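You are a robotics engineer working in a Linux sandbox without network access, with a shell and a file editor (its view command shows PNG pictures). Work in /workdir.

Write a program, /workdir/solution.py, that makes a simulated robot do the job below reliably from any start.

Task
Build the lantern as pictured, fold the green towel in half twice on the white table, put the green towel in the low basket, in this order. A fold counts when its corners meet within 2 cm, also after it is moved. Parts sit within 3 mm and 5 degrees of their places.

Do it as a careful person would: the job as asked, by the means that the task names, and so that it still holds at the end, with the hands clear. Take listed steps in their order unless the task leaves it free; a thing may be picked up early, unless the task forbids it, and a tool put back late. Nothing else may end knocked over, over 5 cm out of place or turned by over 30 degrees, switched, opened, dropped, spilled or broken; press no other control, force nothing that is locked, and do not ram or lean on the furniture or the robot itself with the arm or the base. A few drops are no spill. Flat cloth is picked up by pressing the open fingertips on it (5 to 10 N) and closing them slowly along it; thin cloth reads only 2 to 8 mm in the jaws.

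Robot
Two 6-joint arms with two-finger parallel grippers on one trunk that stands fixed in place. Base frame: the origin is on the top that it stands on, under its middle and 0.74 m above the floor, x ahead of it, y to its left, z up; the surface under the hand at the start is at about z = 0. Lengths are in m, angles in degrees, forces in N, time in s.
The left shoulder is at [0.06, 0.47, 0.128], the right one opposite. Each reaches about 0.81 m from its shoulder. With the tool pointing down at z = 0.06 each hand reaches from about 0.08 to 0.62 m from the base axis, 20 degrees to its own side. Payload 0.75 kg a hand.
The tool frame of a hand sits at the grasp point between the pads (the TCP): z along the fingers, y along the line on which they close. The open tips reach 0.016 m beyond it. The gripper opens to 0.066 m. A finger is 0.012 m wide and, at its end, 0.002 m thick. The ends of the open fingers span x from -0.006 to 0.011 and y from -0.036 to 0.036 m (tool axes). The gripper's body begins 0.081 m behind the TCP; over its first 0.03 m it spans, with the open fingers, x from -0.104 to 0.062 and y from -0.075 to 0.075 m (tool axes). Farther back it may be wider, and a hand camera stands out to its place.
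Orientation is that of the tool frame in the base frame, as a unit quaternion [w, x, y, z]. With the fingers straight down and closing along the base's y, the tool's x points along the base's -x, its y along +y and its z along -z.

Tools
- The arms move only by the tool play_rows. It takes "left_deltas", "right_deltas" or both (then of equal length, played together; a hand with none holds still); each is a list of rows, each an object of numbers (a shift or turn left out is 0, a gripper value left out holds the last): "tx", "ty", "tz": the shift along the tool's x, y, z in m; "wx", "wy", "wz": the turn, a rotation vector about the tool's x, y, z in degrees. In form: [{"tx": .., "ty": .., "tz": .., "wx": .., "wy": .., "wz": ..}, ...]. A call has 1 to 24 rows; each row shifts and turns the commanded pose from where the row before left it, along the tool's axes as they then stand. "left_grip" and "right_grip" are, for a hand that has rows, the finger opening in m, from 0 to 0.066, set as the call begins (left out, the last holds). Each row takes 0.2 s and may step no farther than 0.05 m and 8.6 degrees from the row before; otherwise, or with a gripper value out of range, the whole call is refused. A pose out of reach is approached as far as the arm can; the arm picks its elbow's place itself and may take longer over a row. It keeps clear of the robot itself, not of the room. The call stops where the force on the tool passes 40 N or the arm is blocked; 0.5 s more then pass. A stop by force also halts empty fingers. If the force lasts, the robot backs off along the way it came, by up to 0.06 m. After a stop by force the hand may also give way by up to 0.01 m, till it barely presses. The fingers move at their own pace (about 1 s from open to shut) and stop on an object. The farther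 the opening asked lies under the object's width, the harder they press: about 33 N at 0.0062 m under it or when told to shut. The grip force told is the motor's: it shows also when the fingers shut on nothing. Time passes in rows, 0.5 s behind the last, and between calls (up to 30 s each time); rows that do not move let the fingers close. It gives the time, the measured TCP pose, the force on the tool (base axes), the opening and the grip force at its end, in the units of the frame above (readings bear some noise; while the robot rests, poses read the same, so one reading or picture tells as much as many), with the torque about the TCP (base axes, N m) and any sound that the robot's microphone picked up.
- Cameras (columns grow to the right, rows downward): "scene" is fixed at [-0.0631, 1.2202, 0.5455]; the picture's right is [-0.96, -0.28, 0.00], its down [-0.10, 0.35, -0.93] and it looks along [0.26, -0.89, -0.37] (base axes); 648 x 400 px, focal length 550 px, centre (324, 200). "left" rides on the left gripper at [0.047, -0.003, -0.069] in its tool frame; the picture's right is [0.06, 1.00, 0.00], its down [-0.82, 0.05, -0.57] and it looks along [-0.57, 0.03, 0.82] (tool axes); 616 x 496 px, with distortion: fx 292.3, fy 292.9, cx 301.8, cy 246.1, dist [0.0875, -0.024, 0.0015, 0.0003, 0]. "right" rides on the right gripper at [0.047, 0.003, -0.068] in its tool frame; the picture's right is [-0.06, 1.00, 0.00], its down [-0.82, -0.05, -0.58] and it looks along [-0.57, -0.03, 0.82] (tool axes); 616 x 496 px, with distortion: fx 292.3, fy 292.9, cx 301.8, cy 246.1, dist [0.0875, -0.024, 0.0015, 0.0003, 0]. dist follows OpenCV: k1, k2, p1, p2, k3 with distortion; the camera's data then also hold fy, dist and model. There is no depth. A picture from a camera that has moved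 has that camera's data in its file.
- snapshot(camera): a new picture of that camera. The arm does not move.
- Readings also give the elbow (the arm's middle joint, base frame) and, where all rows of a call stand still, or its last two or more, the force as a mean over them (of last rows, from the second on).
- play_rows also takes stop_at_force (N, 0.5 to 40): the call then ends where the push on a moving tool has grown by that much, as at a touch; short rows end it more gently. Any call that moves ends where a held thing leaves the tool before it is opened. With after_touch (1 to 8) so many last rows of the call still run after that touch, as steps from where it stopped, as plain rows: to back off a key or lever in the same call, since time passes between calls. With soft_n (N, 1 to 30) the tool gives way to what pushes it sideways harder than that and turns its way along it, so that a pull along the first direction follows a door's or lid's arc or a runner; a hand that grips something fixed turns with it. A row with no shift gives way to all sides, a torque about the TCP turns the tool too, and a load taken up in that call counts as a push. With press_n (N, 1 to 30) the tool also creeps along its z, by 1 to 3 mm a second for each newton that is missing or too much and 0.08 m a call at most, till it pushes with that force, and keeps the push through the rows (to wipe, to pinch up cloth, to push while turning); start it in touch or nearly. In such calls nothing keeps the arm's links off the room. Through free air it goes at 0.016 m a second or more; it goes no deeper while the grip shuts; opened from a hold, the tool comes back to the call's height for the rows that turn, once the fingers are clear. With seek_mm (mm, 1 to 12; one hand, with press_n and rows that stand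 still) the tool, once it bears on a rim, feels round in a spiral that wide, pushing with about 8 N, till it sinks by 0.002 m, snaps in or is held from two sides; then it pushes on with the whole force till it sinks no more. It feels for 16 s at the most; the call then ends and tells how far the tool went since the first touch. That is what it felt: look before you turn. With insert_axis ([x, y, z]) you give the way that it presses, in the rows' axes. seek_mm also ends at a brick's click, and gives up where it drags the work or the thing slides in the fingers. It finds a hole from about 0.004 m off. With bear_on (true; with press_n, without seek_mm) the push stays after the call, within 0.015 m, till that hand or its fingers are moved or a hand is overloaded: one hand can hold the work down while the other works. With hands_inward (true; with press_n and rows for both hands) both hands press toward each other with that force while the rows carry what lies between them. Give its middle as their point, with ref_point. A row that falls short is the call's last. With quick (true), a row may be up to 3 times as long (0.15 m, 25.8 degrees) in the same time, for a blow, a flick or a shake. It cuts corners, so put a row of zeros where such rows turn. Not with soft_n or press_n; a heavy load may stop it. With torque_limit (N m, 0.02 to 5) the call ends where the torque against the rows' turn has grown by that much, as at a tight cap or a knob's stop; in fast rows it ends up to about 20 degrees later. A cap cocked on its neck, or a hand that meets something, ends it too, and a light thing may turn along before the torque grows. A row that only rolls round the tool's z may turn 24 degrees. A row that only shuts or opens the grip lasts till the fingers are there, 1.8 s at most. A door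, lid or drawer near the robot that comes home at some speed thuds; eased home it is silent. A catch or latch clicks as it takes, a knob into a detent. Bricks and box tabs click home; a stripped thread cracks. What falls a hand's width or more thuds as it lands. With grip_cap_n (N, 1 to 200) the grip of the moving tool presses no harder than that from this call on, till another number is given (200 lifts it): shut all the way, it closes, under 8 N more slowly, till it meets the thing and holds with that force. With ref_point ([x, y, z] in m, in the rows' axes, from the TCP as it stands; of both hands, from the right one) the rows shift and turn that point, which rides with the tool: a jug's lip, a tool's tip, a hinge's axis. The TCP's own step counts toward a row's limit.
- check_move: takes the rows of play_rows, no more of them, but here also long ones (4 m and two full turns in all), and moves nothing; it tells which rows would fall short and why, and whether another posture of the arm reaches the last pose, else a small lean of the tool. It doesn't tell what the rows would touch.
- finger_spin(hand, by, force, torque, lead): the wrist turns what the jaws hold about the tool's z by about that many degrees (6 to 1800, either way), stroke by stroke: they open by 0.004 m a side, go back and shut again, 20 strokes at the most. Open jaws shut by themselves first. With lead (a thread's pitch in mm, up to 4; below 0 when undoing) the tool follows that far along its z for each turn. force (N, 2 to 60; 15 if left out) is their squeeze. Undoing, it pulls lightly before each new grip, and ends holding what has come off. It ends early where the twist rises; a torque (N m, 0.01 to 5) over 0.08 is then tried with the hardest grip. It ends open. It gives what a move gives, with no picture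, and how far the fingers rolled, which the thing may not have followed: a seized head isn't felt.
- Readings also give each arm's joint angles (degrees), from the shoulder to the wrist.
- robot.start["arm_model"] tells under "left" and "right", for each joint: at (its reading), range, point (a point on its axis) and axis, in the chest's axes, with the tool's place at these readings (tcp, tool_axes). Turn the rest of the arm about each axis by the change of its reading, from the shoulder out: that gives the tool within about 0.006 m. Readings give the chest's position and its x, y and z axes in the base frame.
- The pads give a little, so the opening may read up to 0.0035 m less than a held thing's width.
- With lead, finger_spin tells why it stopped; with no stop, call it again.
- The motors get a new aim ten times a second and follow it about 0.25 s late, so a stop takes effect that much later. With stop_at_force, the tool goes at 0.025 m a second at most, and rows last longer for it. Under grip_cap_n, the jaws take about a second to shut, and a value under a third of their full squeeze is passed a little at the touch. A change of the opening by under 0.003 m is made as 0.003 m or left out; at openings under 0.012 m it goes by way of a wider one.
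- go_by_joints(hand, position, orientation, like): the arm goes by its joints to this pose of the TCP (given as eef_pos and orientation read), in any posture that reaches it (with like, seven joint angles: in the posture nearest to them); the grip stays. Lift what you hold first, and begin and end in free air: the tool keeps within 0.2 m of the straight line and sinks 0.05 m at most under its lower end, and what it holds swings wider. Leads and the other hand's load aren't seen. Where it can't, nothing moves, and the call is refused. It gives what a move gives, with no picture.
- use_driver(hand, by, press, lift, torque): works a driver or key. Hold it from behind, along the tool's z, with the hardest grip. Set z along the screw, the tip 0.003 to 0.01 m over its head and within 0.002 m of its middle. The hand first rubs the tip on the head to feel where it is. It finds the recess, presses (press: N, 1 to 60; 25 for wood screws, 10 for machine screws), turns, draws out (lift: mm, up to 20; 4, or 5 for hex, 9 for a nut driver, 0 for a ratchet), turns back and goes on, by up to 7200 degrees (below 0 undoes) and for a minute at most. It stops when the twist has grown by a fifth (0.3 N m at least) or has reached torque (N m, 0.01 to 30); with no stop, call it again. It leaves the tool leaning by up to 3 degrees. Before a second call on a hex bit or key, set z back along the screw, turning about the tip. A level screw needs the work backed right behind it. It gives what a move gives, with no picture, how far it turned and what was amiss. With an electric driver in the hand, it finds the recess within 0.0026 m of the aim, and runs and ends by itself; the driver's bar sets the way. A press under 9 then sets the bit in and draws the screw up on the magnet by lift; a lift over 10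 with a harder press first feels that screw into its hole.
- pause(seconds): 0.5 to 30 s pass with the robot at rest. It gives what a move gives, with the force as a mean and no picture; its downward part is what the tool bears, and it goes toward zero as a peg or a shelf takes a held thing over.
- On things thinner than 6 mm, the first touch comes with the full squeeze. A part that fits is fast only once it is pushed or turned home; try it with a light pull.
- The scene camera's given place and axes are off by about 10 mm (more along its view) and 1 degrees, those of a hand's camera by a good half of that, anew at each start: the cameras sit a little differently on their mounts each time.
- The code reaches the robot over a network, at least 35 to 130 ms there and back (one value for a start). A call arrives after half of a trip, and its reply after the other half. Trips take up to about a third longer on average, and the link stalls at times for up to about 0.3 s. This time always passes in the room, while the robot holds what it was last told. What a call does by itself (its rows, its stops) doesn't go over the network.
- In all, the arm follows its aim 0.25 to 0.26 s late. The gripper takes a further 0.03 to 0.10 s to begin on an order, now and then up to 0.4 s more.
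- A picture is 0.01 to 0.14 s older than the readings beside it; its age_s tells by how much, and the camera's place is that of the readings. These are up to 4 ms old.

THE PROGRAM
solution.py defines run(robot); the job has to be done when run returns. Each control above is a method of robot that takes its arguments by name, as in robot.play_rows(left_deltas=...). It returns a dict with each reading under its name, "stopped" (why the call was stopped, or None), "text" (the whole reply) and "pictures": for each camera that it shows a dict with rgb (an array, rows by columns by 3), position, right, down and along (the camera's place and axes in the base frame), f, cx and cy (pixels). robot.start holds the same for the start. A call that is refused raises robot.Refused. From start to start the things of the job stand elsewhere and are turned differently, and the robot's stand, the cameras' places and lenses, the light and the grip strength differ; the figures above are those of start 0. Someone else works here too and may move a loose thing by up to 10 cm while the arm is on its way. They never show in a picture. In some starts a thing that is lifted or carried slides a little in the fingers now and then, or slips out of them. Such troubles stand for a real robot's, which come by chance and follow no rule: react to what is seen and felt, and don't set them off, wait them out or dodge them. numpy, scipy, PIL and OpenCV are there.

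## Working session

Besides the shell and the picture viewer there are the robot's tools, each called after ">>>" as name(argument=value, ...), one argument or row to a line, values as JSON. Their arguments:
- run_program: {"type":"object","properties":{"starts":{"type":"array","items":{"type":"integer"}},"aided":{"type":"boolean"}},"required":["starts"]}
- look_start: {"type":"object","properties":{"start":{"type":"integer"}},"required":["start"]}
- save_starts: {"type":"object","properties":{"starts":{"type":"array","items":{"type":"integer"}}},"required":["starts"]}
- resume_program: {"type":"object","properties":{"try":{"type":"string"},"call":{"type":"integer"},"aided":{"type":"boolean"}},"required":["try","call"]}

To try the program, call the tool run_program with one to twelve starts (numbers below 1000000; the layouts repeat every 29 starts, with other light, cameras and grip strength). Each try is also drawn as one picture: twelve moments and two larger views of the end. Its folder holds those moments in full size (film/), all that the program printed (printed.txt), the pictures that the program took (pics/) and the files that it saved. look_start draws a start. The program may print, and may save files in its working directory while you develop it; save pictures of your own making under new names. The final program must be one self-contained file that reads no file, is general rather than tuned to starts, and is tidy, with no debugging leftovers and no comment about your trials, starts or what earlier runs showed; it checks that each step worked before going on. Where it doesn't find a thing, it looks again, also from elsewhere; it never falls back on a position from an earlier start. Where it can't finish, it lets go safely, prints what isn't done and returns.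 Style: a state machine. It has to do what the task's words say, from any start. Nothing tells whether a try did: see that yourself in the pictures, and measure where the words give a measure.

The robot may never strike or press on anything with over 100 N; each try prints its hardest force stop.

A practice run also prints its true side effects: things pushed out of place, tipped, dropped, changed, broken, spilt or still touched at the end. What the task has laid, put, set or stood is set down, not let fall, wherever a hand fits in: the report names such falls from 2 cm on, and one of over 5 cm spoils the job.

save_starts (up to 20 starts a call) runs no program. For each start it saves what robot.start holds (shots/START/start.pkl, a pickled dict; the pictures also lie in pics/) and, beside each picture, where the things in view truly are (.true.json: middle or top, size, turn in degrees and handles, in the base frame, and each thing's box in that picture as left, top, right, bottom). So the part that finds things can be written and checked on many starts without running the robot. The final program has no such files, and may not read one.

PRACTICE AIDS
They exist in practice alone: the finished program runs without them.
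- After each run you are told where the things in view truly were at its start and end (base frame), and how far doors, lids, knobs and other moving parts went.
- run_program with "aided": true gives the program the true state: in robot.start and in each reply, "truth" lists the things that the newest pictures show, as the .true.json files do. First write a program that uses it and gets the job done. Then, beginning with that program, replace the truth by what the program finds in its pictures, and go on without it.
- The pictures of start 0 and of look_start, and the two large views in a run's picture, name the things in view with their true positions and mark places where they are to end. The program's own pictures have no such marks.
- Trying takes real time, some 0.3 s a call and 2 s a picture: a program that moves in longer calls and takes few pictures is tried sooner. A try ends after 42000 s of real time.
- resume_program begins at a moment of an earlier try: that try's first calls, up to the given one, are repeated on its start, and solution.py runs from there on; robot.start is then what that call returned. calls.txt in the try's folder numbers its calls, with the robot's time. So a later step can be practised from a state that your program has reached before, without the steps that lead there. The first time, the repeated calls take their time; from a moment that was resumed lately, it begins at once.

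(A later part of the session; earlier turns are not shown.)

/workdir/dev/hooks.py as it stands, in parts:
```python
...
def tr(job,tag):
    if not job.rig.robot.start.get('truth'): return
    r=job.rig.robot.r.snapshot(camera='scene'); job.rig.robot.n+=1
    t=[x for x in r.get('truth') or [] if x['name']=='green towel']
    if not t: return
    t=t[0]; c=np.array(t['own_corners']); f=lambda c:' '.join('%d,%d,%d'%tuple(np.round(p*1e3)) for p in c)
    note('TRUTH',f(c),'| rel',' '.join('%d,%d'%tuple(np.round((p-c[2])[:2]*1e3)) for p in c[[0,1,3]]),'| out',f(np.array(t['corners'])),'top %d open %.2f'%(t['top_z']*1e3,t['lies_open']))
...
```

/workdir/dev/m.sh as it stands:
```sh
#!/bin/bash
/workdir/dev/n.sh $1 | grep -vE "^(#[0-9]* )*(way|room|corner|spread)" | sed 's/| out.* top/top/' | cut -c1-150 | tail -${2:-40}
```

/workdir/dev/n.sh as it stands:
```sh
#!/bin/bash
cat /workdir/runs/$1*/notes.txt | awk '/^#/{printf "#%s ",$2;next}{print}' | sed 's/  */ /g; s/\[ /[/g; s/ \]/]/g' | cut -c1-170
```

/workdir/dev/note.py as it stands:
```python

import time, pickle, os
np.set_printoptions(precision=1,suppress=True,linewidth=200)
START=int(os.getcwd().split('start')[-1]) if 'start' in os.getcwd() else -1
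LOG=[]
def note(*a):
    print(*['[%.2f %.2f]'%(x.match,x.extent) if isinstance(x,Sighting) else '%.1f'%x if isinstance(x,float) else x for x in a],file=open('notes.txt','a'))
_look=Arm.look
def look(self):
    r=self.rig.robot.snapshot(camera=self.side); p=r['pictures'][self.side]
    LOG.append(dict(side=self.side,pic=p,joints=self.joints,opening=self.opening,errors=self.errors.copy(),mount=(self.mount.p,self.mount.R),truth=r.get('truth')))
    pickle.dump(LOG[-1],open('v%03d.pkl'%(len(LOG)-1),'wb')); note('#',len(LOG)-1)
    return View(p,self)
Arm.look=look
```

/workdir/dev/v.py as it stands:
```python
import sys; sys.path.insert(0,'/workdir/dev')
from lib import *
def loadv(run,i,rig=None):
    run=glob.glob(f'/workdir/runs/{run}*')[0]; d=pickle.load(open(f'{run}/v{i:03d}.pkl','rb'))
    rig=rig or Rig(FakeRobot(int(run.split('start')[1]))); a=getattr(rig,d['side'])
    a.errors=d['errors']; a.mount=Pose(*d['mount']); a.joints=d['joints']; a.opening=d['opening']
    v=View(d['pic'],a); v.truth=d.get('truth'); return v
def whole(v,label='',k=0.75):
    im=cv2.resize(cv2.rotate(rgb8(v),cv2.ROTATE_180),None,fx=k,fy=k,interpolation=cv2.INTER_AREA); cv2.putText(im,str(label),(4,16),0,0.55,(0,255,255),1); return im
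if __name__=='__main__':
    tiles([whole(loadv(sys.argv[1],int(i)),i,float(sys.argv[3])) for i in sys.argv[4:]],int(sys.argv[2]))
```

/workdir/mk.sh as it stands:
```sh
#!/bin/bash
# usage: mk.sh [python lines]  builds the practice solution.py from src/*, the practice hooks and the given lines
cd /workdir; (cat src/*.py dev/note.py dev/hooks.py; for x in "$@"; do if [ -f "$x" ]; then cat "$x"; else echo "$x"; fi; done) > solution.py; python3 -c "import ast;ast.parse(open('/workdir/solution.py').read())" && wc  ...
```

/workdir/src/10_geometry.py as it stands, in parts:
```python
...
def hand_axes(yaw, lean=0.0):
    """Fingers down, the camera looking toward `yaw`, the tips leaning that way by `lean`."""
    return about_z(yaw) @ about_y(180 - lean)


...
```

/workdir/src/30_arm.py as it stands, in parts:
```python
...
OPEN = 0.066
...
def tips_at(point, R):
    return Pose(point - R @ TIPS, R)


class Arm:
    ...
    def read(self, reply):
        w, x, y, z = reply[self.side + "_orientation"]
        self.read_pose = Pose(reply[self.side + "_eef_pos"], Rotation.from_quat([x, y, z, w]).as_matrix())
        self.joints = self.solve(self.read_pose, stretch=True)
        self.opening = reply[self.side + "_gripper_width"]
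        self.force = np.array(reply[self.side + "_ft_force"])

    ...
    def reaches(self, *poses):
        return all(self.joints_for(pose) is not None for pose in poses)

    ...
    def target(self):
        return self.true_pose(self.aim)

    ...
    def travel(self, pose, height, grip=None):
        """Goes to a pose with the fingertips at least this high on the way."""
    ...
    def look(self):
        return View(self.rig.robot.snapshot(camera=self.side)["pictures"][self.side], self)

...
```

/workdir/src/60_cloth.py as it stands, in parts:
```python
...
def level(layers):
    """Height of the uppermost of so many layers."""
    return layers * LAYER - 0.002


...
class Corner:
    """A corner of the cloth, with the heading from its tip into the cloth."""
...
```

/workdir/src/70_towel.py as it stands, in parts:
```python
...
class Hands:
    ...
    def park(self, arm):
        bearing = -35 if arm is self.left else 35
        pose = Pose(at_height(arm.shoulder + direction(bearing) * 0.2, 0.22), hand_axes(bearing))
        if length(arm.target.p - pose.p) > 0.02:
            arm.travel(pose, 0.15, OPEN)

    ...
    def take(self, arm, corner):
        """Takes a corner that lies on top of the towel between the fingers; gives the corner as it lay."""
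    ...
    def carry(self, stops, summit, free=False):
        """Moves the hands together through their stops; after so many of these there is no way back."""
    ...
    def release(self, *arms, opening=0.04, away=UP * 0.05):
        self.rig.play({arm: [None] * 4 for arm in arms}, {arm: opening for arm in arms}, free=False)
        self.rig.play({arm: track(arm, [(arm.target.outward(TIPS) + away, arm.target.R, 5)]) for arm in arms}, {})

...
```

>>> run_program(
  starts=[122,123,124,125,126,127,128,129],
  aided=true,
)

```text
start 122: the program ran to its end; ended at 1020 s after 629 calls; force stops 1, the hardest at 44 N; side effects: none; picture: runs/074_start122/film.png
truly, at the start (base frame, m): lantern foot middle [0.349, 0.245, 0.015], turned 161.0 degrees; lantern cup middle [0.264, 0.349, 0.007], turned 180.0 degrees; lantern tealight middle [0.23, 0.44, 0.009], turned -58.0 degrees; lantern glass middle [0.45, 0.496, 0.035], turned 28.0 degrees; lantern band middle [0.503, 0.371, 0.008], turned 5.0 degrees; lantern crown middle [0.37, 0.379, 0.013], turned -78.0 degrees; green towel middle [0.371, -0.062, 0.004], its own corners [[0.237, -0.296, 0.003], [0.378, -0.171, 0.008], [0.489, 0.18, 0.003], [0.402, -0.003, 0.008]], 81% lying open; white table top [0.35, -0.05, 0.0], turned -90.0 degrees; laundry powder box middle [0.7, 0.3, 0.118], turned -90.0 degrees; parts bin middle [0.65, 0.51, 0.063], turned -90.0 degrees; leaflet middle [0.635, -0.053, 0.133], turned -92.0 degrees
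truly, at the end (base frame, m): lantern foot middle [0.335, 0.493, 0.015], turned -156.0 degrees; lantern glass middle [0.336, 0.494, 0.059], turned -2.0 degrees; lantern band middle [0.407, 0.377, 0.021], turned 169.0 degrees; lantern crown middle [0.37, 0.379, 0.013], turned -78.0 degrees; green towel middle [0.371, -0.062, 0.004], its own corners [[0.237, -0.296, 0.003], [0.378, -0.171, 0.008], [0.489, 0.18, 0.003], [0.402, -0.003, 0.008]], 81% lying open; white table top [0.35, -0.05, 0.0], turned -90.0 degrees; low basket top [0.432, -0.413, 0.004], turned -90.0 degrees; low basket middle [0.432, -0.413, 0.034], turned -90.0 degrees; parts bin middle [0.395, -0.61, 0.063], turned -90.0 degrees
truly, parts that move: washing machine start button slides from 0 (shut) to 2 (open) mm: -0 at the start, -0 to -0 on the way, -0 at the end
fit_part: stopped in row 3 (left hand): the force on the tool passed its limit at 44 N (the readings are from after the stop)
fit_part: the tealight does not go in
fit_part: stopped in row 5 (left hand): the held thing left the tool
check_part: the band does not sit in its place
pick_part: the band is not in sight
pick_part: the band is not in sight
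pick_part: the band is not in sight
pick_part: the band is not in sight
pick_part: the band is not in sight
pick_part: the band is not in sight
pick_part: the band is not in sight
pick_part: the band is not in sight
pick_part: the band is not in sight

start 123: the program ran to its end; ended at 607 s after 356 calls; force stops 0; side effects: none; picture: runs/074_start123/film.png
truly, at the start (base frame, m): lantern foot middle [0.139, 0.131, 0.015], turned 148.0 degrees; lantern cup middle [0.267, 0.408, 0.007], turned -86.0 degrees; lantern tealight middle [0.35, 0.235, 0.009], turned -60.0 degrees; lantern glass middle [0.539, 0.197, 0.035], turned 154.0 degrees; lantern band middle [0.445, 0.315, 0.008], turned 156.0 degrees; lantern crown middle [0.174, 0.343, 0.013], turned 86.0 degrees; green towel middle [0.371, -0.112, 0.004], its own corners [[0.237, -0.346, 0.003], [0.378, -0.221, 0.008], [0.489, 0.13, 0.003], [0.402, -0.053, 0.008]], 81% lying open; white table top [0.35, -0.1, 0.0], turned -90.0 degrees; low basket top [0.407, -0.45, 0.004], turned -89.0 degrees; leaflet middle [0.653, -0.1, 0.133], turned -87.0 degrees; low basket middle [0.407, -0.45, 0.034], turned -89.0 degrees; laundry powder box middle [0.7, 0.25, 0.118], turned -90.0 degrees; lid middle [0.7, -0.45, 0.249], turned -90.0 degrees; fabric softener middle [0.7, -0.45, 0.132], turned -90.0 degrees; parts bin middle [0.65, 0.46, 0.063], turned -90.0 degrees
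truly, at the end (base frame, m): lantern foot middle [0.38, 0.42, 0.015], turned -144.0 degrees; lantern glass middle [0.381, 0.42, 0.059], turned 175.0 degrees; lantern band middle [0.382, 0.42, 0.032], turned 169.0 degrees; lantern crown middle [0.38, 0.421, 0.1], turned 126.0 degrees; green towel middle [0.382, -0.304, 0.026], its own corners [[0.28, -0.28, 0.003], [0.267, -0.294, 0.003], [0.264, -0.295, 0.012], [0.269, -0.286, 0.02]], 18% lying open; white table top [0.35, -0.1, 0.0], turned -90.0 degrees; low basket top [0.407, -0.45, 0.004], turned -89.0 degrees; low basket middle [0.407, -0.45, 0.034], turned -89.0 degrees; parts bin middle [0.395, -0.66, 0.063], turned -90.0 degrees; lid middle [0.7, -0.45, 0.249], turned -90.0 degrees; fabric softener middle [0.7, -0.45, 0.132], turned -90.0 degrees
truly, parts that move: washing machine start button slides from 0 (shut) to 2 (open) mm: -0 at the start, -0 to -0 on the way, -0 at the end

start 124: the program ran to its end; ended at 630 s after 353 calls; force stops 0; side effects: none; picture: runs/074_start124/film.png
truly, at the start (base frame, m): lantern foot middle [0.117, 0.14, 0.015], turned 4.0 degrees; lantern cup middle [0.349, 0.216, 0.007], turned -60.0 degrees; lantern tealight middle [0.499, 0.31, 0.009], turned -14.0 degrees; lantern glass middle [0.501, 0.219, 0.035], turned 113.0 degrees; lantern band middle [0.291, 0.386, 0.008], turned 102.0 degrees; lantern crown middle [0.021, 0.237, 0.013], turned -83.0 degrees; green towel middle [0.343, -0.126, 0.004], its own corners [[0.21, -0.36, 0.003], [0.351, -0.235, 0.008], [0.461, 0.116, 0.003], [0.374, -0.067, 0.008]], 81% lying open; white table top [0.35, -0.1, 0.0], turned -90.0 degrees; leaflet middle [0.638, -0.085, 0.133],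 turned -92.0 degrees; laundry powder box middle [0.7, 0.25, 0.118], turned -90.0 degrees; parts bin middle [0.65, 0.46, 0.063], turned -90.0 degrees; low basket middle [0.459, -0.453, 0.034], turned -87.0 degrees
truly, at the end (base frame, m): lantern foot middle [0.404, 0.436, 0.015], turned 80.0 degrees; lantern glass middle [0.404, 0.437, 0.059], turned 141.0 degrees; lantern band middle [0.405, 0.437, 0.032], turned 115.0 degrees; lantern crown middle [0.404, 0.438, 0.1], turned 11.0 degrees; green towel middle [0.418, -0.317, 0.032], its own corners [[0.33, -0.355, 0.003], [0.321, -0.273, 0.003], [0.301, -0.28, 0.005], [0.312, -0.274, 0.015]], 17% lying open; white table top [0.35, -0.1, 0.0], turned -90.0 degrees; low basket top [0.459, -0.453, 0.004], turned -87.0 degrees; low basket middle [0.459, -0.453, 0.034], turned -87.0 degrees; lid middle [0.7, -0.45, 0.249], turned -90.0 degrees; parts bin middle [0.395, -0.66, 0.063], turned -90.0 degrees; fabric softener middle [0.7, -0.45, 0.132], turned -90.0 degrees; leaflet middle [0.638, -0.085, 0.133], turned -92.0 degrees; washing machine start button middle [0.213, 0.745, 0.021], slid to -0.0 (shut 0.0, open 0.002)
truly, parts that move: washing machine start button slides from 0 (shut) to 2 (open) mm: -0 at the start, -0 to -0 on the way, -0 at the end; washing machine power button slides from 0 (shut) to 2 (open) mm: -0 at the start, -0 to -0 on the way, -0 at the end
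pick_part: the fingers have missed the band

start 125: the program ran to its end; ended at 744 s after 419 calls; force stops 1, the hardest at 50 N; side effects: none; picture: runs/074_start125/film.png
truly, at the start (base frame, m): lantern foot middle [0.141, 0.184, 0.015], turned -78.0 degrees; lantern cup middle [0.386, 0.445, 0.007], turned -2.0 degrees; lantern tealight middle [0.081, 0.289, 0.009], turned 32.0 degrees; lantern glass middle [0.552, 0.216, 0.035], turned -13.0 degrees; lantern band middle [0.272, 0.33, 0.008], turned -167.0 degrees; lantern crown middle [0.343, 0.22, 0.013], turned 152.0 degrees; green towel middle [0.371, -0.112, 0.004], its own corners [[0.238, -0.346, 0.003], [0.378, -0.221, 0.008], [0.489, 0.13, 0.003], [0.402, -0.053, 0.008]], 81% lying open; white table top [0.35, -0.1, 0.0], turned -90.0 degrees; low basket top [0.389, -0.456, 0.004], turned -91.0 degrees; leaflet middle [0.656, -0.124, 0.133], turned -90.0 degrees; low basket middle [0.389, -0.456, 0.034], turned -91.0 degrees; laundry powder box middle [0.7, 0.25, 0.118], turned -90.0 degrees
truly, at the end (base frame, m): lantern foot middle [0.281, 0.451, 0.015], turned -11.0 degrees; lantern glass middle [0.282, 0.451, 0.059], turned 30.0 degrees; lantern band middle [0.283, 0.451, 0.032], turned -133.0 degrees; green towel middle [0.378, -0.456, 0.017], its own corners [[0.272, -0.399, 0.007], [0.265, -0.394, 0.01], [0.261, -0.401, 0.022], [0.279, -0.393, 0.032]], 25% lying open; white table top [0.35, -0.1, 0.0], turned -90.0 degrees; low basket top [0.389, -0.456, 0.004], turned -91.0 degrees; low basket middle [0.389, -0.456, 0.034], turned -91.0 degrees; parts bin middle [0.395, -0.66, 0.063], turned -90.0 degrees; lid middle [0.7, -0.45, 0.249], turned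 -90.0 degrees; fabric softener middle [0.7, -0.45, 0.132], turned -90.0 degrees
truly, parts that move: washing machine start button slides from 0 (shut) to 2 (open) mm: -0 at the start, -0 to -0 on the way, -0 at the end
fit_part: stopped in row 3 (left hand): the force on the tool passed its limit at 50 N (the readings are from after the stop)
pick_part: a finger has come down on the glass
pick_part: stopped in row 3 (left hand): the held thing left the tool

start 126: the program ran to its end; ended at 490 s after 276 calls; force stops 0; side effects: none; picture: runs/074_start126/film.png
truly, at the start (base frame, m): lantern foot middle [0.25, 0.448, 0.015], turned -96.0 degrees; lantern cup middle [0.178, 0.316, 0.007], turned -46.0 degrees; lantern tealight middle [0.347, 0.594, 0.009], turned -167.0 degrees; lantern glass middle [0.366, 0.498, 0.035], turned 93.0 degrees; lantern band middle [0.582, 0.505, 0.008], turned 28.0 degrees; lantern crown middle [0.404, 0.37, 0.013], turned 5.0 degrees; green towel middle [0.371, 0.088, 0.004], its own corners [[0.237, -0.146, 0.003], [0.378, -0.021, 0.008], [0.489, 0.33, 0.003], [0.402, 0.147, 0.008]], 81% lying open; white table top [0.35, 0.1, 0.0], turned -90.0 degrees; low basket top [0.366, -0.256, 0.004], turned -89.0 degrees; parts bin middle [0.395, -0.46, 0.063], turned -90.0 degrees; low basket middle [0.366, -0.256, 0.034], turned -89.0 degrees; parts bin middle [0.65, -0.46, 0.063], turned -90.0 degrees; lid middle [0.7, -0.25, 0.249], turned -90.0 degrees; fabric softener middle [0.7, -0.25, 0.132], turned -90.0 degrees; laundry powder box middle [0.7, 0.45, 0.118], turned -90.0 degrees
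truly, at the end (base frame, m): lantern foot middle [0.221, 0.634, 0.015], turned -44.0 degrees; lantern glass middle [0.222, 0.634, 0.059], turned 133.0 degrees; lantern band middle [0.221, 0.634, 0.032], turned -136.0 degrees; lantern crown middle [0.222, 0.633, 0.1], turned 65.0 degrees; green towel middle [0.329, 0.138, 0.003], its own corners [[0.191, -0.093, 0.003], [0.481, -0.092, 0.011], [0.472, 0.36, 0.003], [0.177, 0.364, 0.003]], 100% lying open; white table top [0.35, 0.1, 0.0], turned -90.0 degrees; low basket top [0.366, -0.256, 0.004], turned -89.0 degrees; low basket middle [0.366, -0.256, 0.034], turned -89.0 degrees
truly, parts that move: washing machine start button slides from 0 (shut) to 2 (open) mm: -0 at the start, -0 to -0 on the way, -0 at the end; washing machine power button slides from 0 (shut) to 2 (open) mm: -0 at the start, -0 to -0 on the way, -0 at the end
pick_part: the band has been moved
fold_once: the right hand cannot reach [ 0.5 -0.1  0.1]
fold_once: the right hand cannot reach [ 0.5 -0.1  0.1]

start 127: the program ran to its end; ended at 683 s after 395 calls; force stops 0; side effects: none; picture: runs/074_start127/film.png
truly, at the start (base frame, m): lantern foot middle [0.187, 0.151, 0.015], turned 120.0 degrees; lantern cup middle [0.524, 0.125, 0.007], turned -84.0 degrees; lantern tealight middle [0.304, 0.174, 0.009], turned 174.0 degrees; lantern glass middle [0.411, 0.269, 0.035], turned -107.0 degrees; lantern band middle [0.347, 0.455, 0.008], turned 5.0 degrees; lantern crown middle [0.53, 0.238, 0.013], turned -146.0 degrees; green towel middle [0.371, -0.112, 0.004], its own corners [[0.237, -0.346, 0.003], [0.378, -0.221, 0.008], [0.489, 0.13, 0.003], [0.402, -0.053, 0.008]], 81% lying open; white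 table top [0.35, -0.1, 0.0], turned -90.0 degrees; low basket top [0.377, -0.463, 0.004], turned -90.0 degrees; leaflet middle [0.661, -0.132, 0.133], turned -91.0 degrees; low basket middle [0.377, -0.463, 0.034], turned -90.0 degrees; laundry powder box middle [0.7, 0.25, 0.118], turned -90.0 degrees
truly, at the end (base frame, m): lantern foot middle [0.241, 0.388, 0.015], turned 166.0 degrees; lantern glass middle [0.242, 0.387, 0.059], turned -92.0 degrees; lantern band middle [0.241, 0.388, 0.032], turned 43.0 degrees; lantern crown middle [0.243, 0.387, 0.1], turned -154.0 degrees; green towel middle [0.355, -0.457, 0.018], its own corners [[0.241, -0.405, 0.007], [0.23, -0.418, 0.007], [0.228, -0.422, 0.013], [0.244, -0.409, 0.025]], 26% lying open; white table top [0.35, -0.1, 0.0], turned -90.0 degrees; low basket top [0.377, -0.463, 0.004], turned -90.0 degrees; low basket middle [0.377, -0.463, 0.034], turned -90.0 degrees; parts bin middle [0.395, -0.66, 0.063], turned -90.0 degrees; lid middle [0.7, -0.45, 0.249], turned -90.0 degrees
truly, parts that move: washing machine start button slides from 0 (shut) to 2 (open) mm: -0 at the start, -0 to -0 on the way, -0 at the end
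pick_part: the band has been moved
pick_part: the fingers have missed the band
pick_part: the fingers have missed the band

start 128: the program ran to its end; ended at 829 s after 497 calls; force stops 0; side effects: none; picture: runs/074_start128/film.png
truly, at the start (base frame, m): lantern foot middle [0.16, 0.131, 0.015], turned -118.0 degrees; lantern cup middle [0.277, 0.189, 0.007], turned 27.0 degrees; lantern tealight middle [0.507, 0.171, 0.009], turned -15.0 degrees; lantern glass middle [0.342, 0.339, 0.035], turned 134.0 degrees; lantern band middle [0.543, 0.304, 0.008], turned -126.0 degrees; lantern crown middle [0.166, 0.352, 0.013], turned 25.0 degrees; green towel middle [0.328, -0.108, 0.004], its own corners [[0.206, -0.348, 0.003], [0.341, -0.216, 0.008], [0.435, 0.139, 0.003], [0.357, -0.047, 0.008]], 81% lying open; white table top [0.35, -0.1, 0.0], turned -90.0 degrees; low basket top [0.364, -0.454, 0.004], turned -88.0 degrees; leaflet middle [0.644, -0.091, 0.133], turned -88.0 degrees; low basket middle [0.364, -0.454, 0.034], turned -88.0 degrees; laundry powder box middle [0.7, 0.25, 0.118], turned -90.0 degrees
truly, at the end (base frame, m): lantern foot middle [0.427, 0.435, 0.015], turned -52.0 degrees; lantern glass middle [0.428, 0.436, 0.059], turned 112.0 degrees; lantern band middle [0.428, 0.436, 0.032], turned -73.0 degrees; lantern crown middle [0.428, 0.435, 0.1], turned 36.0 degrees; green towel middle [0.358, -0.455, 0.019], its own corners [[0.244, -0.414, 0.007], [0.241, -0.41, 0.012], [0.231, -0.416, 0.021], [0.247, -0.402, 0.032]], 26% lying open; white table top [0.35, -0.1, 0.0], turned -90.0 degrees; low basket top [0.364, -0.454, 0.004], turned -88.0 degrees; low basket middle [0.364, -0.454, 0.034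], turned -88.0 degrees; parts bin middle [0.395, -0.66, 0.063], turned -90.0 degrees
truly, parts that move: washing machine start button slides from 0 (shut) to 2 (open) mm: -0 at the start, -0 to -0 on the way, -0 at the end
fit_part: the tealight does not go in
fit_part: the tealight does not go in
check_part: the tealight does not sit in its place
pick_part: the glass has been moved

start 129: the program ran to its end; ended at 618 s after 357 calls; force stops 0; side effects: none; picture: runs/074_start129/film.png
truly, at the start (base frame, m): lantern foot middle [0.315, 0.181, 0.015], turned -98.0 degrees; lantern cup middle [0.3, 0.396, 0.007], turned 127.0 degrees; lantern tealight middle [0.38, 0.299, 0.009], turned 3.0 degrees; lantern glass middle [0.47, 0.228, 0.035], turned -88.0 degrees; lantern band middle [0.474, 0.323, 0.008], turned -30.0 degrees; lantern crown middle [0.202, 0.253, 0.013], turned -41.0 degrees; green towel middle [0.387, -0.113, 0.004], its own corners [[0.253, -0.347, 0.003], [0.394, -0.222, 0.008], [0.505, 0.129, 0.003], [0.418, -0.054, 0.008]], 81% lying open; white table top [0.35, -0.1, 0.0], turned -90.0 degrees; low basket top [0.399, -0.453, 0.004], turned -90.0 degrees; leaflet middle [0.648, -0.105, 0.133], turned -93.0 degrees; laundry powder box middle [0.7, 0.25, 0.118], turned -90.0 degrees; low basket middle [0.399, -0.453, 0.034], turned -90.0 degrees; parts bin middle [0.65, 0.46, 0.063], turned -90.0 degrees
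truly, at the end (base frame, m): lantern foot middle [0.406, 0.427, 0.015], turned -57.0 degrees; lantern glass middle [0.407, 0.427, 0.059], turned -65.0 degrees; lantern band middle [0.406, 0.428, 0.032], turned -22.0 degrees; lantern crown middle [0.407, 0.428, 0.1], turned 7.0 degrees; green towel middle [0.373, -0.448, 0.019], its own corners [[0.258, -0.405, 0.007], [0.249, -0.406, 0.013], [0.249, -0.407, 0.023], [0.266, -0.394, 0.032]], 26% lying open; white table top [0.35, -0.1, 0.0], turned -90.0 degrees; low basket top [0.399, -0.453, 0.004], turned -90.0 degrees; low basket middle [0.399, -0.453, 0.034], turned -90.0 degrees; parts bin middle [0.395, -0.66, 0.063], turned -90.0 degrees; lid middle [0.7, -0.45, 0.249], turned -90.0 degrees; fabric softener middle [0.7, -0.45, 0.132], turned -90.0 degrees
truly, parts that move: washing machine start button slides from 0 (shut) to 2 (open) mm: -0 at the start, -0 to -0 on the way, -0 at the end; washing machine power button slides from 0 (shut) to 2 (open) mm: -0 at the start, -0 to -0 on the way, -0 at the end
pick_part: the fingers have missed the band
```

```bash
cd /workdir; python3 dev/st.py 074; for s in 123 124; do dev/m.sh 074_start$s 8; done
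```

```text
start122 !!!!!!!!!!!!! END end
start123  open(l4.6 18) open(r3.7 10) slid(10)
   fold_once@256 F6 F8 w7.2/4.0 g-3,1 g0,-9 | 1-0 8,-6 2-3 -5,-12 top 22  seen[7 1] [8 -4]  seen[-2 -8] [1 -6]
   fold_twice@297 F-0 w10.9 g0,-9 | 9,-7 1,-5 1,4 MAX 13 top 43  seen[0 12] [-1 16]
   pick_up_towel@327 F2 w10.3 | 12,-3 16,-3 15,3 MAX 16 top 111
   lay_in_basket@344  | -13,-14 -16,-15 -11,-6 MAX 21 top 98 END end
start124 ! open(l3.6 18) open(r3.3 10) slid(10)
   fold_once@253 F9 F12 w4.0/4.0 g-13,5 g-0,1 | 1-0 -2,-8 2-3 -5,-9 top 21  seen[2 2] [6 -3]  seen[-2 -8] [0 -7]
   fold_twice@298 F2 w7.9 g-2,9 | -3,-8 0,-22 -3,-9 MAX 22 top 33  seen[-1 16] [2 13]
   pick_up_towel@326 F7 w7.6 | 7,27 18,24 7,46 MAX 46 top 108
   lay_in_basket@341  | -9,82 -29,75 -18,81 MAX 82 top 94 END end
start125 !!! open(l4.0 18) open(r3.6 9) slid(9)
   fold_once@321 F7 F11 w4.0/4.0 g-6,1 g-2,-8 | 1-0 6,-7 2-3 -3,-12 top 23  seen[5 1] [5 -2]  seen[-2 -10] [0 -7]
   fold_twice@364 F0 w7.3 g2,-3 | 6,-8 14,-13 8,4 MAX 19 top 43  seen[8 12] [-2 17]
   pick_up_towel@393 F0 w12.5 | -3,9 6,4 3,20 MAX 20 top 106
   lay_in_basket@407  | -7,5 -11,-2 7,6 MAX 19 top 41 END end
start126 ! open(l5.1 18) open(r4.8 16) slid(11)
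   fold_once@268 !the right hand cannot reach [0.5! | 1-0 290,1 2-3 295,-4 top 11 let_(11) END end
start127 !!! open(l3.4 18) open(r3.7 9) slid(9)
   fold_once@287 F12 F7 w7.7/4.0 g-6,-2 g1,-11 | 1-0 13,-7 2-3 -3,-10 top 21  seen[12 1] [11 -5]  seen[-2 -8] [0 -6]
   fold_twice@337 F4 w7.4 g1,-7 | 13,-8 15,-12 10,5 MAX 19 top 46  seen[10 10] [3 11]
   pick_up_towel@367 F5 w12.0 | 10,-3 23,-5 10,6 MAX 23 top 110
   lay_in_basket@383  | -11,-13 -13,-17 3,-4 MAX 21 top 40 END end
start128 !!!! open(l5.2 18) open(r4.4 13) slid(13)
   fold_once@402 F10 F10 w8.5/5.9 g-7,-3 g1,-8 | 1-0 8,-5 2-3 -3,-9 top 21  seen[8 0] [8 -2]  seen[-1 -8] [1 -8]
   fold_twice@443 F3 w11.8 g-9,-2 | 8,-5 13,-13 7,5 MAX 18 top 45  seen[6 12] [0 12]
   pick_up_towel@470 F11 w10.0 | 2,7 7,7 4,19 MAX 19 top 104
   lay_in_basket@485  | -3,4 -13,-2 3,12 MAX 21 top 39 END end
start129 ! open(l0.3 l3.6 18) open(r3.9 11) slid(11)
   fold_once@259 F9 F9 w7.2/3.9 g-4,-2 g2,-9 | 1-0 11,-8 2-3 -4,-11 top 21  seen[10 0] [9 -3]  seen[-1 -10] [2 -8]
   fold_twice@301 F-2 w6.9 g1,-7 | 12,-8 12,-10 7,6 MAX 16 top 44  seen[7 13] [1 14]
   pick_up_towel@329 F3 w10.5 | 4,14 5,10 2,24 MAX 24 top 106
   lay_in_basket@345  | -9,-1 -9,-2 8,11 MAX 21 top 42 END end
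#85 TRUTH 205,-110,60 217,-113,83 221,-113,108 220,-107,111 | rel -16,3 -4,0 -1,6 top 111 open 0.21
== lay_in_basket call 344 real 774
carried [-0.5 -2.6 -5.3] 9.2
#86 basket [398. -330. 0.] 1.0 [2.5 48.7 65. 76.6]
carried [4.7 3.1 2.2] 9.3
TRUTH 280,-280,3 267,-294,3 264,-295,12 269,-286,20 | rel 16,15 3,1 5,9 top 98 open 0.18
== check_basket call 353 real 875
#87 == end None call 356 real 881
#87 TRUTH 196,-162,3 203,-135,75 214,-138,73 203,-116,108 | rel -18,-24 -11,3 -11,22 top 108 open 0.24
== lay_in_basket call 341 real 785
carried [-0.7 -4. -2.7] 6.6
#88 basket [449. -327. 0.] 3.0 [4.4 34.8 62.1 73.1]
carried [3.8 4.5 2.] 6.6
TRUTH 330,-355,3 321,-273,3 301,-280,5 312,-274,15 | rel 29,-75 20,7 11,6 top 94 open 0.17
== check_basket call 350 real 879
#89 == end None call 353 real 886
```

```bash
cd /workdir && dev/n.sh 074_start129 | sed -n '/== fold_twice/,$p' | sed 's/| out.* top/top/' | cut -c1-120; dev/n.sh 074_start125 | sed -n '/== fold_twice/,/== check_q/p' | grep TRUTH | cut -c1-70
```

```text
== fold_twice call 301 real 660
#80 corner [193.8 296.] 360.0 267.0 0.98 0.98
pinch left off 1.6 touch 3.6 a 49.9 side 61.0 [1.1 -0.8 -2.3]
shut 6.9
TRUTH 192,-139,3 204,-146,7 197,300,33 216,309,3 | rel -5,-439 7,-446 19,9 top 46 open 0.48
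room 152.2
carried [-0.4 0.5 -0.8] 6.6
#81 corner [190.5 -152.8] 454.5 364.5 0.80 0.81
goal left [1. -7.]
room 132.3
carried [2.3 -1.1 1.9] 6.6
TRUTH 187,-147,3 199,-155,8 199,-157,13 194,-141,20 | rel -12,10 0,2 -5,16 top 44 open 0.27
== check_quarter call 319 real 744
#82 corner [191.5 -138.8] 454.5 364.5 0.91 0.96
corner [184.5 -151.8] 454.5 355.5 0.95 0.81
misfit right [7. 13.] [1. 14.]
== look_at_towel call 323 real 751
#83 #84 spread 2 363.7 [267.6 -42.] -0.5 [193.9 -160.1] [344.2 -154.1] [340.2 64.1] [192. 82.2]
== pick_up_towel call 329 real 759
#85 corner [184.9 -155.1] 455.5 353.5 0.89 0.87
pinch right off -3.8 touch 6.6 a 61.6 side -40.4 [2.5 1.5 2.8]
shut 10.5
TRUTH 198,-146,17 204,-140,20 205,-143,32 202,-129,54 | rel -7,-3 -1,3 -3,14 top 54 open 0.24
room 137.6
carried [0.7 -1.7 -1.2] 9.3
#86 TRUTH 201,-129,64 205,-115,72 206,-119,84 203,-105,106 | rel -5,-10 -1,4 -3,14 top 106 open 0.22
== lay_in_basket call 345 real 808
room 146.7
carried [-1.6 -0.7 -5.2] 9.3
#87 basket [386. -333. 0.] 0.5 [2.8 28.7 65.8 73.3]
room -49.1
carried [1.8 3.8 1.9] 9.3
TRUTH 258,-405,7 249,-406,13 249,-407,23 266,-394,32 | rel 9,2 0,1 17,13 top 42 open 0.26
== check_basket call 354 real 894
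#88 == end None call 357 real 898
TRUTH 185,-146,3 191,-153,6 186,292,33 204,302,3 | rel -1,-438 5,-445 
TRUTH 182,-150,3 188,-158,7 196,-163,13 190,-146,20 | rel -14,13 -8,5 
```

```bash
cd /workdir && python3 dev/v.py 074_start129 3 0.65 80 81 82 83 85 88
```

```text
(no output)
```

View /workdir/out/m.png

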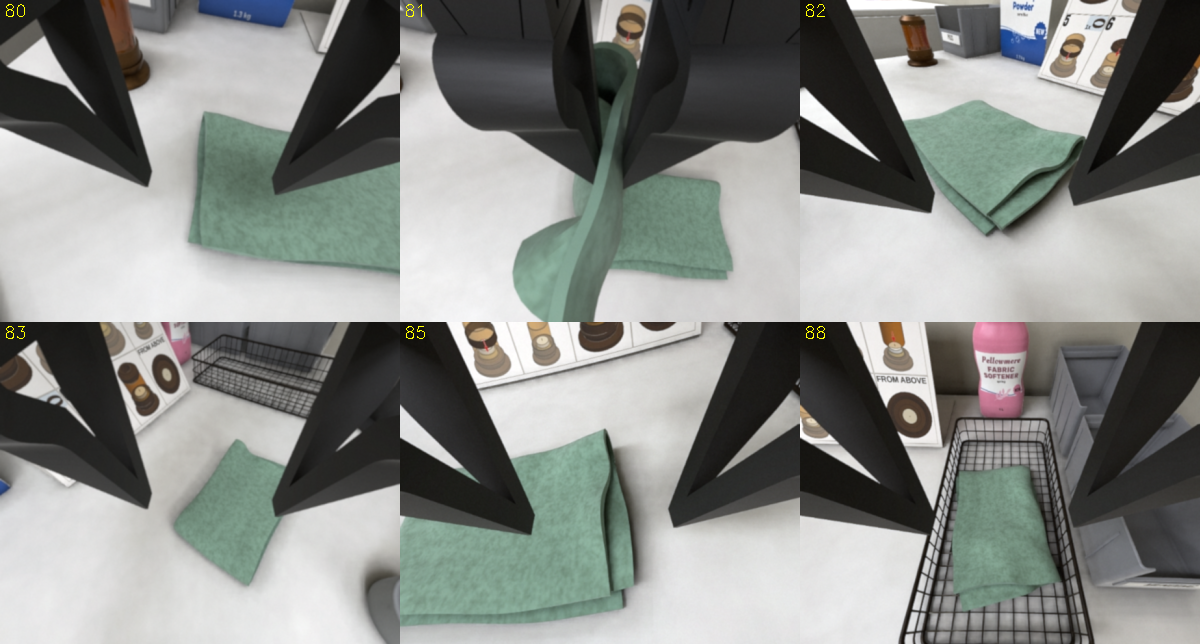

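```bash
cd /workdir && cat > dev/x.py <<'EOF'
RESUME=('074_start129',319)
def side(job,spot):
    a=job.rig.left; H=job.towel.hands
    H.park(job.rig.right)
    for lean in (45,40,35):
        p=tips_at(spot+[-0.045,0,0.035],hand_axes(-15,lean))
        if a.reaches(p): break
    a.travel(p,0.15,OPEN); a.look(); H.park(a)
def PATCH(job):
    T=job.towel; H=T.hands; job.state=None; R=T.right
    side(job,np.array([0.19,0.07,0]))
    c=Corner([0.194,-0.141,level(4)],45)
    c=H.take(R,c); tr(job,'')
    p=R.tips
    H.carry({R:[(p+[0.003,-0.008,0.008],R.target.R,3),(p+[0.005,-0.03,0.008],R.target.R,6)]},1); tr(job,'')
    H.release(R); tr(job,''); R.look()
    side(job,np.array([0.19,0.06,0]))
EOF
./mk.sh dev/x.py
```

```text
2027 solution.py
```

>>> resume_program(
  try="074_start129",
  call=319,
  aided=true,
)

```text
start 129: the program ran to its end; ended at 602 s after 33 calls; force stops 0; side effects: none; picture: runs/075_start129/film.png
truly, at the start (base frame, m): lantern foot middle [0.315, 0.181, 0.015], turned -98.0 degrees; lantern cup middle [0.3, 0.396, 0.007], turned 127.0 degrees; lantern tealight middle [0.38, 0.299, 0.009], turned 3.0 degrees; lantern glass middle [0.47, 0.228, 0.035], turned -88.0 degrees; lantern band middle [0.474, 0.323, 0.008], turned -30.0 degrees; lantern crown middle [0.202, 0.253, 0.013], turned -41.0 degrees; green towel middle [0.387, -0.113, 0.004], its own corners [[0.253, -0.347, 0.003], [0.394, -0.222, 0.008], [0.505, 0.129, 0.003], [0.418, -0.054, 0.008]], 81% lying open; white table top [0.35, -0.1, 0.0], turned -90.0 degrees; low basket top [0.399, -0.453, 0.004], turned -90.0 degrees; leaflet middle [0.648, -0.105, 0.133], turned -93.0 degrees; laundry powder box middle [0.7, 0.25, 0.118],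 turned -90.0 degrees; low basket middle [0.399, -0.453, 0.034], turned -90.0 degrees; parts bin middle [0.65, 0.46, 0.063], turned -90.0 degrees
truly, at the end (base frame, m): lantern foot middle [0.406, 0.427, 0.015], turned -57.0 degrees; lantern glass middle [0.407, 0.427, 0.059], turned -65.0 degrees; lantern band middle [0.406, 0.428, 0.032], turned -22.0 degrees; lantern crown middle [0.407, 0.428, 0.1], turned 7.0 degrees; green towel middle [0.255, -0.071, 0.012], its own corners [[0.19, -0.177, 0.003], [0.21, -0.189, 0.005], [0.205, -0.191, 0.015], [0.192, -0.178, 0.021]], 27% lying open; white table top [0.35, -0.1, 0.0], turned -90.0 degrees; low basket top [0.399, -0.453, 0.004], turned -90.0 degrees; low basket middle [0.399, -0.453, 0.034], turned -90.0 degrees; parts bin middle [0.395, -0.66, 0.063], turned -90.0 degrees
```

```bash
cd /workdir && dev/m.sh 075 20; python3 dev/v.py 075 3 0.8 0 2 3
```

```text
take right touch 7.1 shut [0.1 0.2 5.] lean 0.0 w 9.0
TRUTH 181,-143,3 188,-148,7 192,-155,11 188,-143,18 | rel -11,12 -4,7 -4,12 top 42 open 0.25
carried [0.2 0.4 -0.7] 8.7
TRUTH 188,-170,4 197,-175,3 199,-185,18 193,-172,25 | rel -11,15 -2,10 -6,13 top 41 open 0.25
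TRUTH 190,-177,3 210,-189,5 205,-191,15 192,-178,21 | rel -15,14 5,2 -13,13 top 43 open 0.27
#2 #3 == end None call 352 real 0
```

View /workdir/out/m.png

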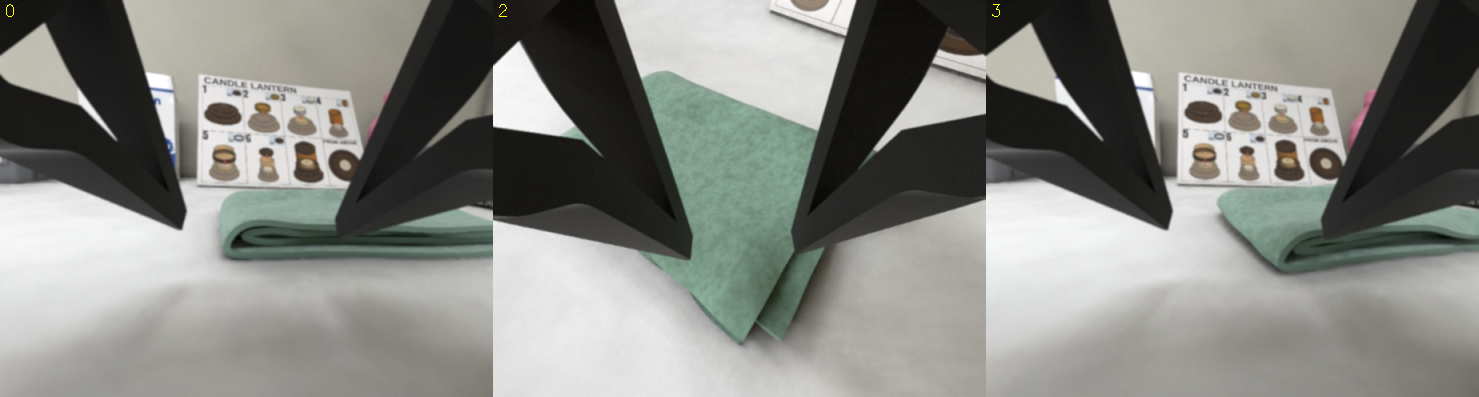

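```bash
cd /workdir; dev/n.sh 074_start122 | sed -n '/pick tealight/,/== pick_part call 2[5-9]/p' | cut -c1-110 | grep -vE "^(foot|glass)" | head -64
```

```text
#28 pick tealight -8.2 0 [227.7 442.5 -0.4] [1.00 1.00]
#29 pick tealight -8.2 0 [227.7 442.3 -0.2] [1.00 1.00]
gripped 35.9 [-0.7 0.6 -0.7] [3.7 -0.3 3.9]
#30 held [1.4 0.2 25.9] [-1.3 -0.4] [0.98 0.69] 35.9
== fit_part call 80 real 153
#31 held [1.3 0.6 25.6] [0. -0.7] [1.00 0.70] 35.9
#32 held [3.8 0.3 22.6] [-0.6 0.5] [0.75 0.42] 35.9
peck [2.3 0.6 -0.9] [-5.9 0.1 18.6]
#33 held [3.8 0.6 20.8] [-2.9 -0.4] [0.90 0.63] 35.9
peck [0.4 -0. -0.7] [-5.6 -0.9 19.6]
#34 held [4.2 -0.4 19.9] [-1.3 0.9] [0.71 0.50] 35.9
peck [1.1 -0.8 0.4] [-7.4 -0.9 22.5]
#35 held [3.8 -0.3 20.] [-1.4 -0.3] [0.78 0.57] 35.7
peck [2.1 0.3 1.] [-6.1 -2.3 22.1]
#36 held [3.1 -0.4 19.8] [-2.2 0.5] [0.80 0.57] 35.7
peck [-2. -0.2 -2.7] [-0.8 -0.3 14.3]
down [-1.4 -0.5 5.] [-9.7 -0.9 32.5] 35.7
#37 held [2.7 -0.3 19.3] [-3. 0.1] [0.94 0.67] 35.7
peck [0.5 -0.6 -0.5] [-3.2 -0.2 18.5]
#38 held [2.3 -0.2 19.2] [-1.6 -0.2] [0.98 0.70] 35.7
peck [-0.9 1.1 -2.2] [-3.6 -0.9 11.7]
STOPPED 105 stopped in row 3 (left hand): the force on the tool passed its limit at 44 N (the readings are fro
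TROUBLE stopped in row 3 (left hand): the force on the tool passed its limit at 44 N (the readings are from af
== put_back call 105 real 209
== pick_part call 110 real 218
#39 pick tealight -4.6 0 [227.7 441.6 -0.1] [1.00 1.00]
#40 pick tealight -4.6 0 [228. 441.6 0.] [1.00 1.00]
gripped 35.9 [0.3 1.1 -0.8] [3.4 0.1 5.1]
#41 held [1.9 0. 25.8] [-2.3 0.1] [1.00 0.70] 35.9
== fit_part call 118 real 229
#42 held [1.9 0.5 25.9] [0.5 -0.9] [1.00 0.70] 35.9
#43 held [4.4 0.4 22.8] [-0.4 0.] [0.71 0.44] 35.9
peck [2. -0.1 0.9] [-5.2 0. 21.8]
#44 held [3.6 0.7 22.3] [-2.2 -1.2] [0.91 0.64] 35.7
peck [-0.6 -0.1 -5.3] [0.1 0.1 4.5]
down [0.1 0.1 2.6] [-6.6 -1.5 29.1] 35.7
#45 held [3.1 0.5 23.3] [-0.4 0.2] [0.66 0.47] 35.7
peck [-0.7 -0.5 -5.2] [1. -0.1 2.2]
down [-0.1 -0.2 1.7] [-8.1 0.1 27.8] 35.7
#46 held [3. 0.4 23.4] [0.1 0.3] [0.62 0.44] 35.7
peck [0.5 0.8 -4.9] [-0.8 -1.2 3.6]
down [0.5 0.7 2.] [-6. -1.6 26.7] 35.7
#47 held [3.2 0.5 23.1] [-0. 0.] [0.67 0.47] 35.7
peck [-1.2 -0.3 -5.] [0.4 0.2 2.7]
down [-0.7 -0.1 1.9] [-7.9 -0.9 24.] 35.7
#48 held [3.3 0.5 23.] [0.4 -0.2] [0.70 0.49] 35.7
peck [1.4 -1. 0.1] [-6. -0.1 20.7]
#49 held [3.2 0.3 22.6] [-1.2 0.8] [0.84 0.60] 35.7
peck [0.3 0.8 -4.4] [-0.7 -0.9 2.8]
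down [0.2 0.7 2.8] [-7.4 -1.4 29.5] 35.7
#50 held [3.1 0.4 22.6] [-0.9 -0.7] [0.84 0.60] 35.7
peck [-0.3 -2.8 0.4] [-5.7 1.1 21.4]
#51 held [2.9 0.3 23.2] [0.4 0.5] [0.55 0.39] 35.7
peck [0.7 0.2 -4.4] [0.4 0.3 2.7]
down [1.3 0.1 2.1] [-6.3 -0.9 24.] 35.7
#52 held [2.8 0.1 23.4] [-0.1 0.2] [0.62 0.44] 35.7
peck [-1.3 0.9 -4.3] [1.7 -0.8 2.4]
down [-0.9 0.9 1.6] [-2.9 -1.8 22.2] 35.7
#53 held [3.6 0.4 22.4] [0.7 -0.2] [0.59 0.37] 35.7
peck [2.8 -2.4 0.7] [-4.3 -0.5 22.6]
#54 held [3.2 0.4 22.2] [-1.1 -0.1] [0.86 0.61] 35.7
peck [0.6 1.4 -4.3] [0. 0.1 2.4]
down [0.4 1.2 2.9] [-7.3 -1.7 29.6] 35.7
TROUBLE the tealight does not go in
```

```bash
cd /workdir && cat > dev/hs.py <<'EOF'
import glob,re,numpy as np,collections
rows=collections.defaultdict(list)
for d in sorted(glob.glob('runs/0[36-9][148]_*')):
    try: L=open(d+'/notes.txt').read().split('\n')
    except: continue
    last=None; sh=None; pecked=False
    for l in L:
        n=list(map(float,re.findall(r'-?\d+\.?\d*',l)))
        if l.startswith('pick '): sh=l.split()[1]; last=None; pecked=False
        if l.startswith('peck'): pecked=True
        if l.startswith('held'):
            p=np.array(n[:3])
            rows[sh].append((d[5:],np.zeros(3) if last is None else p-last,n[5],n[6],pecked)); last=p
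for sh,r in rows.items():
    m=np.array([x[2] for x in r]); print(sh,len(r),'match pct',np.percentile(m,[2,10,50]).round(2))
    print('   jumps before contact:',' '.join('%s(%.1f,%.1f,%.1f m%.2f)'%(x[0][-3:],*x[1],x[2]) for x in r if not x[4] and np.linalg.norm(x[1])>1.5))
EOF
python3 dev/hs.py; dev/n.sh 074_start122 | sed -n '/pick band/,/not in sight/p' | cut -c1-110 | head -20;  dev/n.sh 074_start125 | sed -n '/pick glass/,$p' | cut -c1-110 | grep -vE "^(foot|glass)"| head -24
```

```text
#67 pick band 3.9 -10 [501.3 375.9 -1.] [0.72 0.72]
#68 pick band 3.9 -10 [501.1 376. -1.1] [0.68 0.68]
gripped 65.0 [-0.2 -0.6 0.6] [-4.3 0.1 3.1]
#69 held [-16.3 0.1 17.3] [-0.3 -0.2] [0.94 0.84] 65.0
== fit_part call 216 real 413
STOPPED 217 stopped in row 5 (left hand): the held thing left the tool; the commanded pose is now the measured
TROUBLE stopped in row 5 (left hand): the held thing left the tool
== put_back call 217 real 415
== check_part call 220 real 419
#70 foot [332.8 495.9 -0.4] [1.00 0.61]
band 20.89294 23.432913
TROUBLE the band does not sit in its place
== put_back call 222 real 422
== pick_part call 225 real 426
#71 #72 #73 #74 #75 #76 #77 #78 #79 #80 #81 #82 #83 #84 #85 #86 #87 #88 #89 #90 #91 TROUBLE the band is not in
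#43 pick glass -18.4 5 [562.3 215.4 -0.7] [1.00 1.00]
#44 pick glass -18.4 5 [562.1 215.5 -0.9] [0.99 0.95]
TROUBLE a finger has come down on the glass
== put_back call 136 real 251
== pick_part call 140 real 256
#45 pick glass -44.7 5 [562.3 215.6 -0.9] [0.99 0.99]
#46 pick glass -44.7 5 [562.1 215.3 -0.3] [1.00 1.00]
gripped 60.4 [-0.3 0.3 -2.3] [5.1 -2. 7.4]
#47 held [6.6 -0. 64.7] [0.4 0.1] [0.95 0.80] 60.4
== fit_part call 151 real 272
#48 held [6.5 -0.1 64.7] [0.2 0.4] [0.78 0.66] 60.4
#49 held [6.4 -0.1 64.7] [-0.3 0.4] [0.79 0.66] 60.4
peck [-0.3 0.4 -5.2] [0.3 -0.2 2.7]
down [1.3 0.4 -0.5] [-3.6 0.5 17.8] 60.4
== check_part call 160 real 290
#50 foot [291.3 451.5 -0.7] [0.99 0.59]
after [0.9 0.4 -1.] 1.3 [0.90 0.73]
== pick_part call 161 real 291
#51 pick band -46.3 -10 [281.3 330.5 -0.4] [0.81 0.81]
#52 pick band -46.3 -10 [281.2 330.6 -0.9] [0.76 0.76]
STOPPED 171 stopped in row 3 (left hand): the held thing left the tool; the commanded pose is now the measured
TROUBLE stopped in row 3 (left hand): the held thing left the tool
== put_back call 171 real 306
== pick_part call 174 real 311Traceback (most recent call last):
  File "/workdir/dev/hs.py", line 13, in <module>
    rows[sh].append((d[5:],np.zeros(3) if last is None else p-last,n[5],n[6],pecked)); last=p
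                                                                        ~^^^
IndexError: list index out of range
```

```bash
cd /workdir && sed -i "s/if l.startswith('held'):/if l.startswith('held') and len(n)>6:/; s#runs/0\[36-9\]\[148\]_\*#runs/0[2367][0-9]_*#" dev/hs.py && python3 dev/hs.py; python3 dev/v.py 074_start122 3 0.6 31 32 71 72 73 74; grep -h "held thing left" runs/0[2367]*/notes.txt | grep -c STOPPED
```

```text
foot 67 match pct [0.98 1.   1.  ]
   jumps before contact: 101(0.1,0.4,3.5 m1.00) 109(0.1,0.2,1.6 m1.00)
cup 119 match pct [0.88 0.93 0.99]
   jumps before contact: 120(0.3,0.1,3.1 m0.97)
tealight 211 match pct [0.55 0.62 0.91]
   jumps before contact: 101(-0.1,0.1,5.3 m0.98) 105(-2.7,-2.2,2.0 m0.67) 105(1.2,-3.6,8.0 m0.82) 105(-1.4,-1.0,1.4 m0.66) 105(0.6,4.7,9.5 m0.90) 105(-2.7,-0.9,3.3 m0.58) 105(-3.4,-4.1,-0.5 m0.67) 105(-3.7,-2.7,10.5 m0.56) 105(-3.0,0.5,3.4 m0.69) 105(5.9,-0.3,-1.5 m0.58) 105(0.1,7.2,6.1 m0.69) 105(-2.9,-5.2,4.5 m0.68) 105(-2.6,-5.7,2.0 m0.86) 105(2.1,-0.2,1.9 m0.60) 105(-1.0,0.0,2.6 m0.56) 105(0.8,0.4,4.1 m0.72) 105(-2.7,6.0,8.1 m0.68) 101(-1.3,0.3,2.3 m1.00) 107(-1.1,0.5,1.1 m1.00) 108(-1.7,0.1,1.8 m0.97) 109(-1.7,0.4,1.5 m0.98) 110(-1.8,0.7,1.9 m1.00) 114(1.5,0.3,-1.6 m0.77) 115(0.1,-0.6,1.4 m0.98) 116(2.2,-0.4,-2.8 m0.66) 117(1.1,-0.2,-1.3 m0.80) 119(1.9,-0.1,-2.2 m0.69) 120(1.6,-0.1,-1.9 m0.59) 121(-1.1,0.1,1.4 m1.00) 122(2.5,-0.3,-3.0 m0.75) 122(2.5,-0.1,-3.1 m0.71) 122(1.6,-0.3,-1.9 m0.57) 123(2.1,0.1,-2.8 m0.83) 125(1.3,0.5,-1.0 m0.77) 125(1.2,0.4,-0.9 m0.64) 126(1.2,-0.1,-1.4 m0.77) 127(1.9,0.5,-2.9 m0.83)
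glass 116 match pct [0.58 0.68 0.83]
   jumps before contact: 100(-1.6,0.4,0.6 m0.85) 101(-0.3,0.1,4.4 m0.62) 107(1.5,1.3,-2.0 m0.80) 107(1.7,0.9,-1.9 m0.71) 107(4.4,2.2,-4.7 m0.57) 107(-1.6,-1.4,0.7 m0.72) 107(2.9,-1.9,-3.1 m0.82) 107(1.4,-1.0,-1.7 m0.59) 107(5.3,-2.5,-7.0 m0.83) 107(-1.4,-1.7,-0.1 m0.66) 107(3.2,-1.3,-3.5 m0.64) 114(-0.9,0.3,3.4 m0.95) 119(0.6,2.1,-0.3 m0.80) 120(1.5,-0.7,-0.7 m0.84) 121(-0.9,0.2,2.7 m0.95) 126(-1.7,-0.1,0.5 m0.80)
band 92 match pct [0.74 0.88 0.96]
   jumps before contact: t13(-1.8,0.3,0.7 m0.89) 100(-1.7,-0.1,0.3 m0.95)
crown 126 match pct [0.6  0.76 0.89]
   jumps before contact: t13(0.0,0.1,4.0 m0.83) 100(0.0,0.1,6.9 m0.84) 101(1.3,-0.2,2.6 m0.96) 101(1.1,-0.1,2.1 m0.99) 106(-1.4,0.4,0.9 m0.71) 129(0.5,0.6,1.3 m0.55)
41
```

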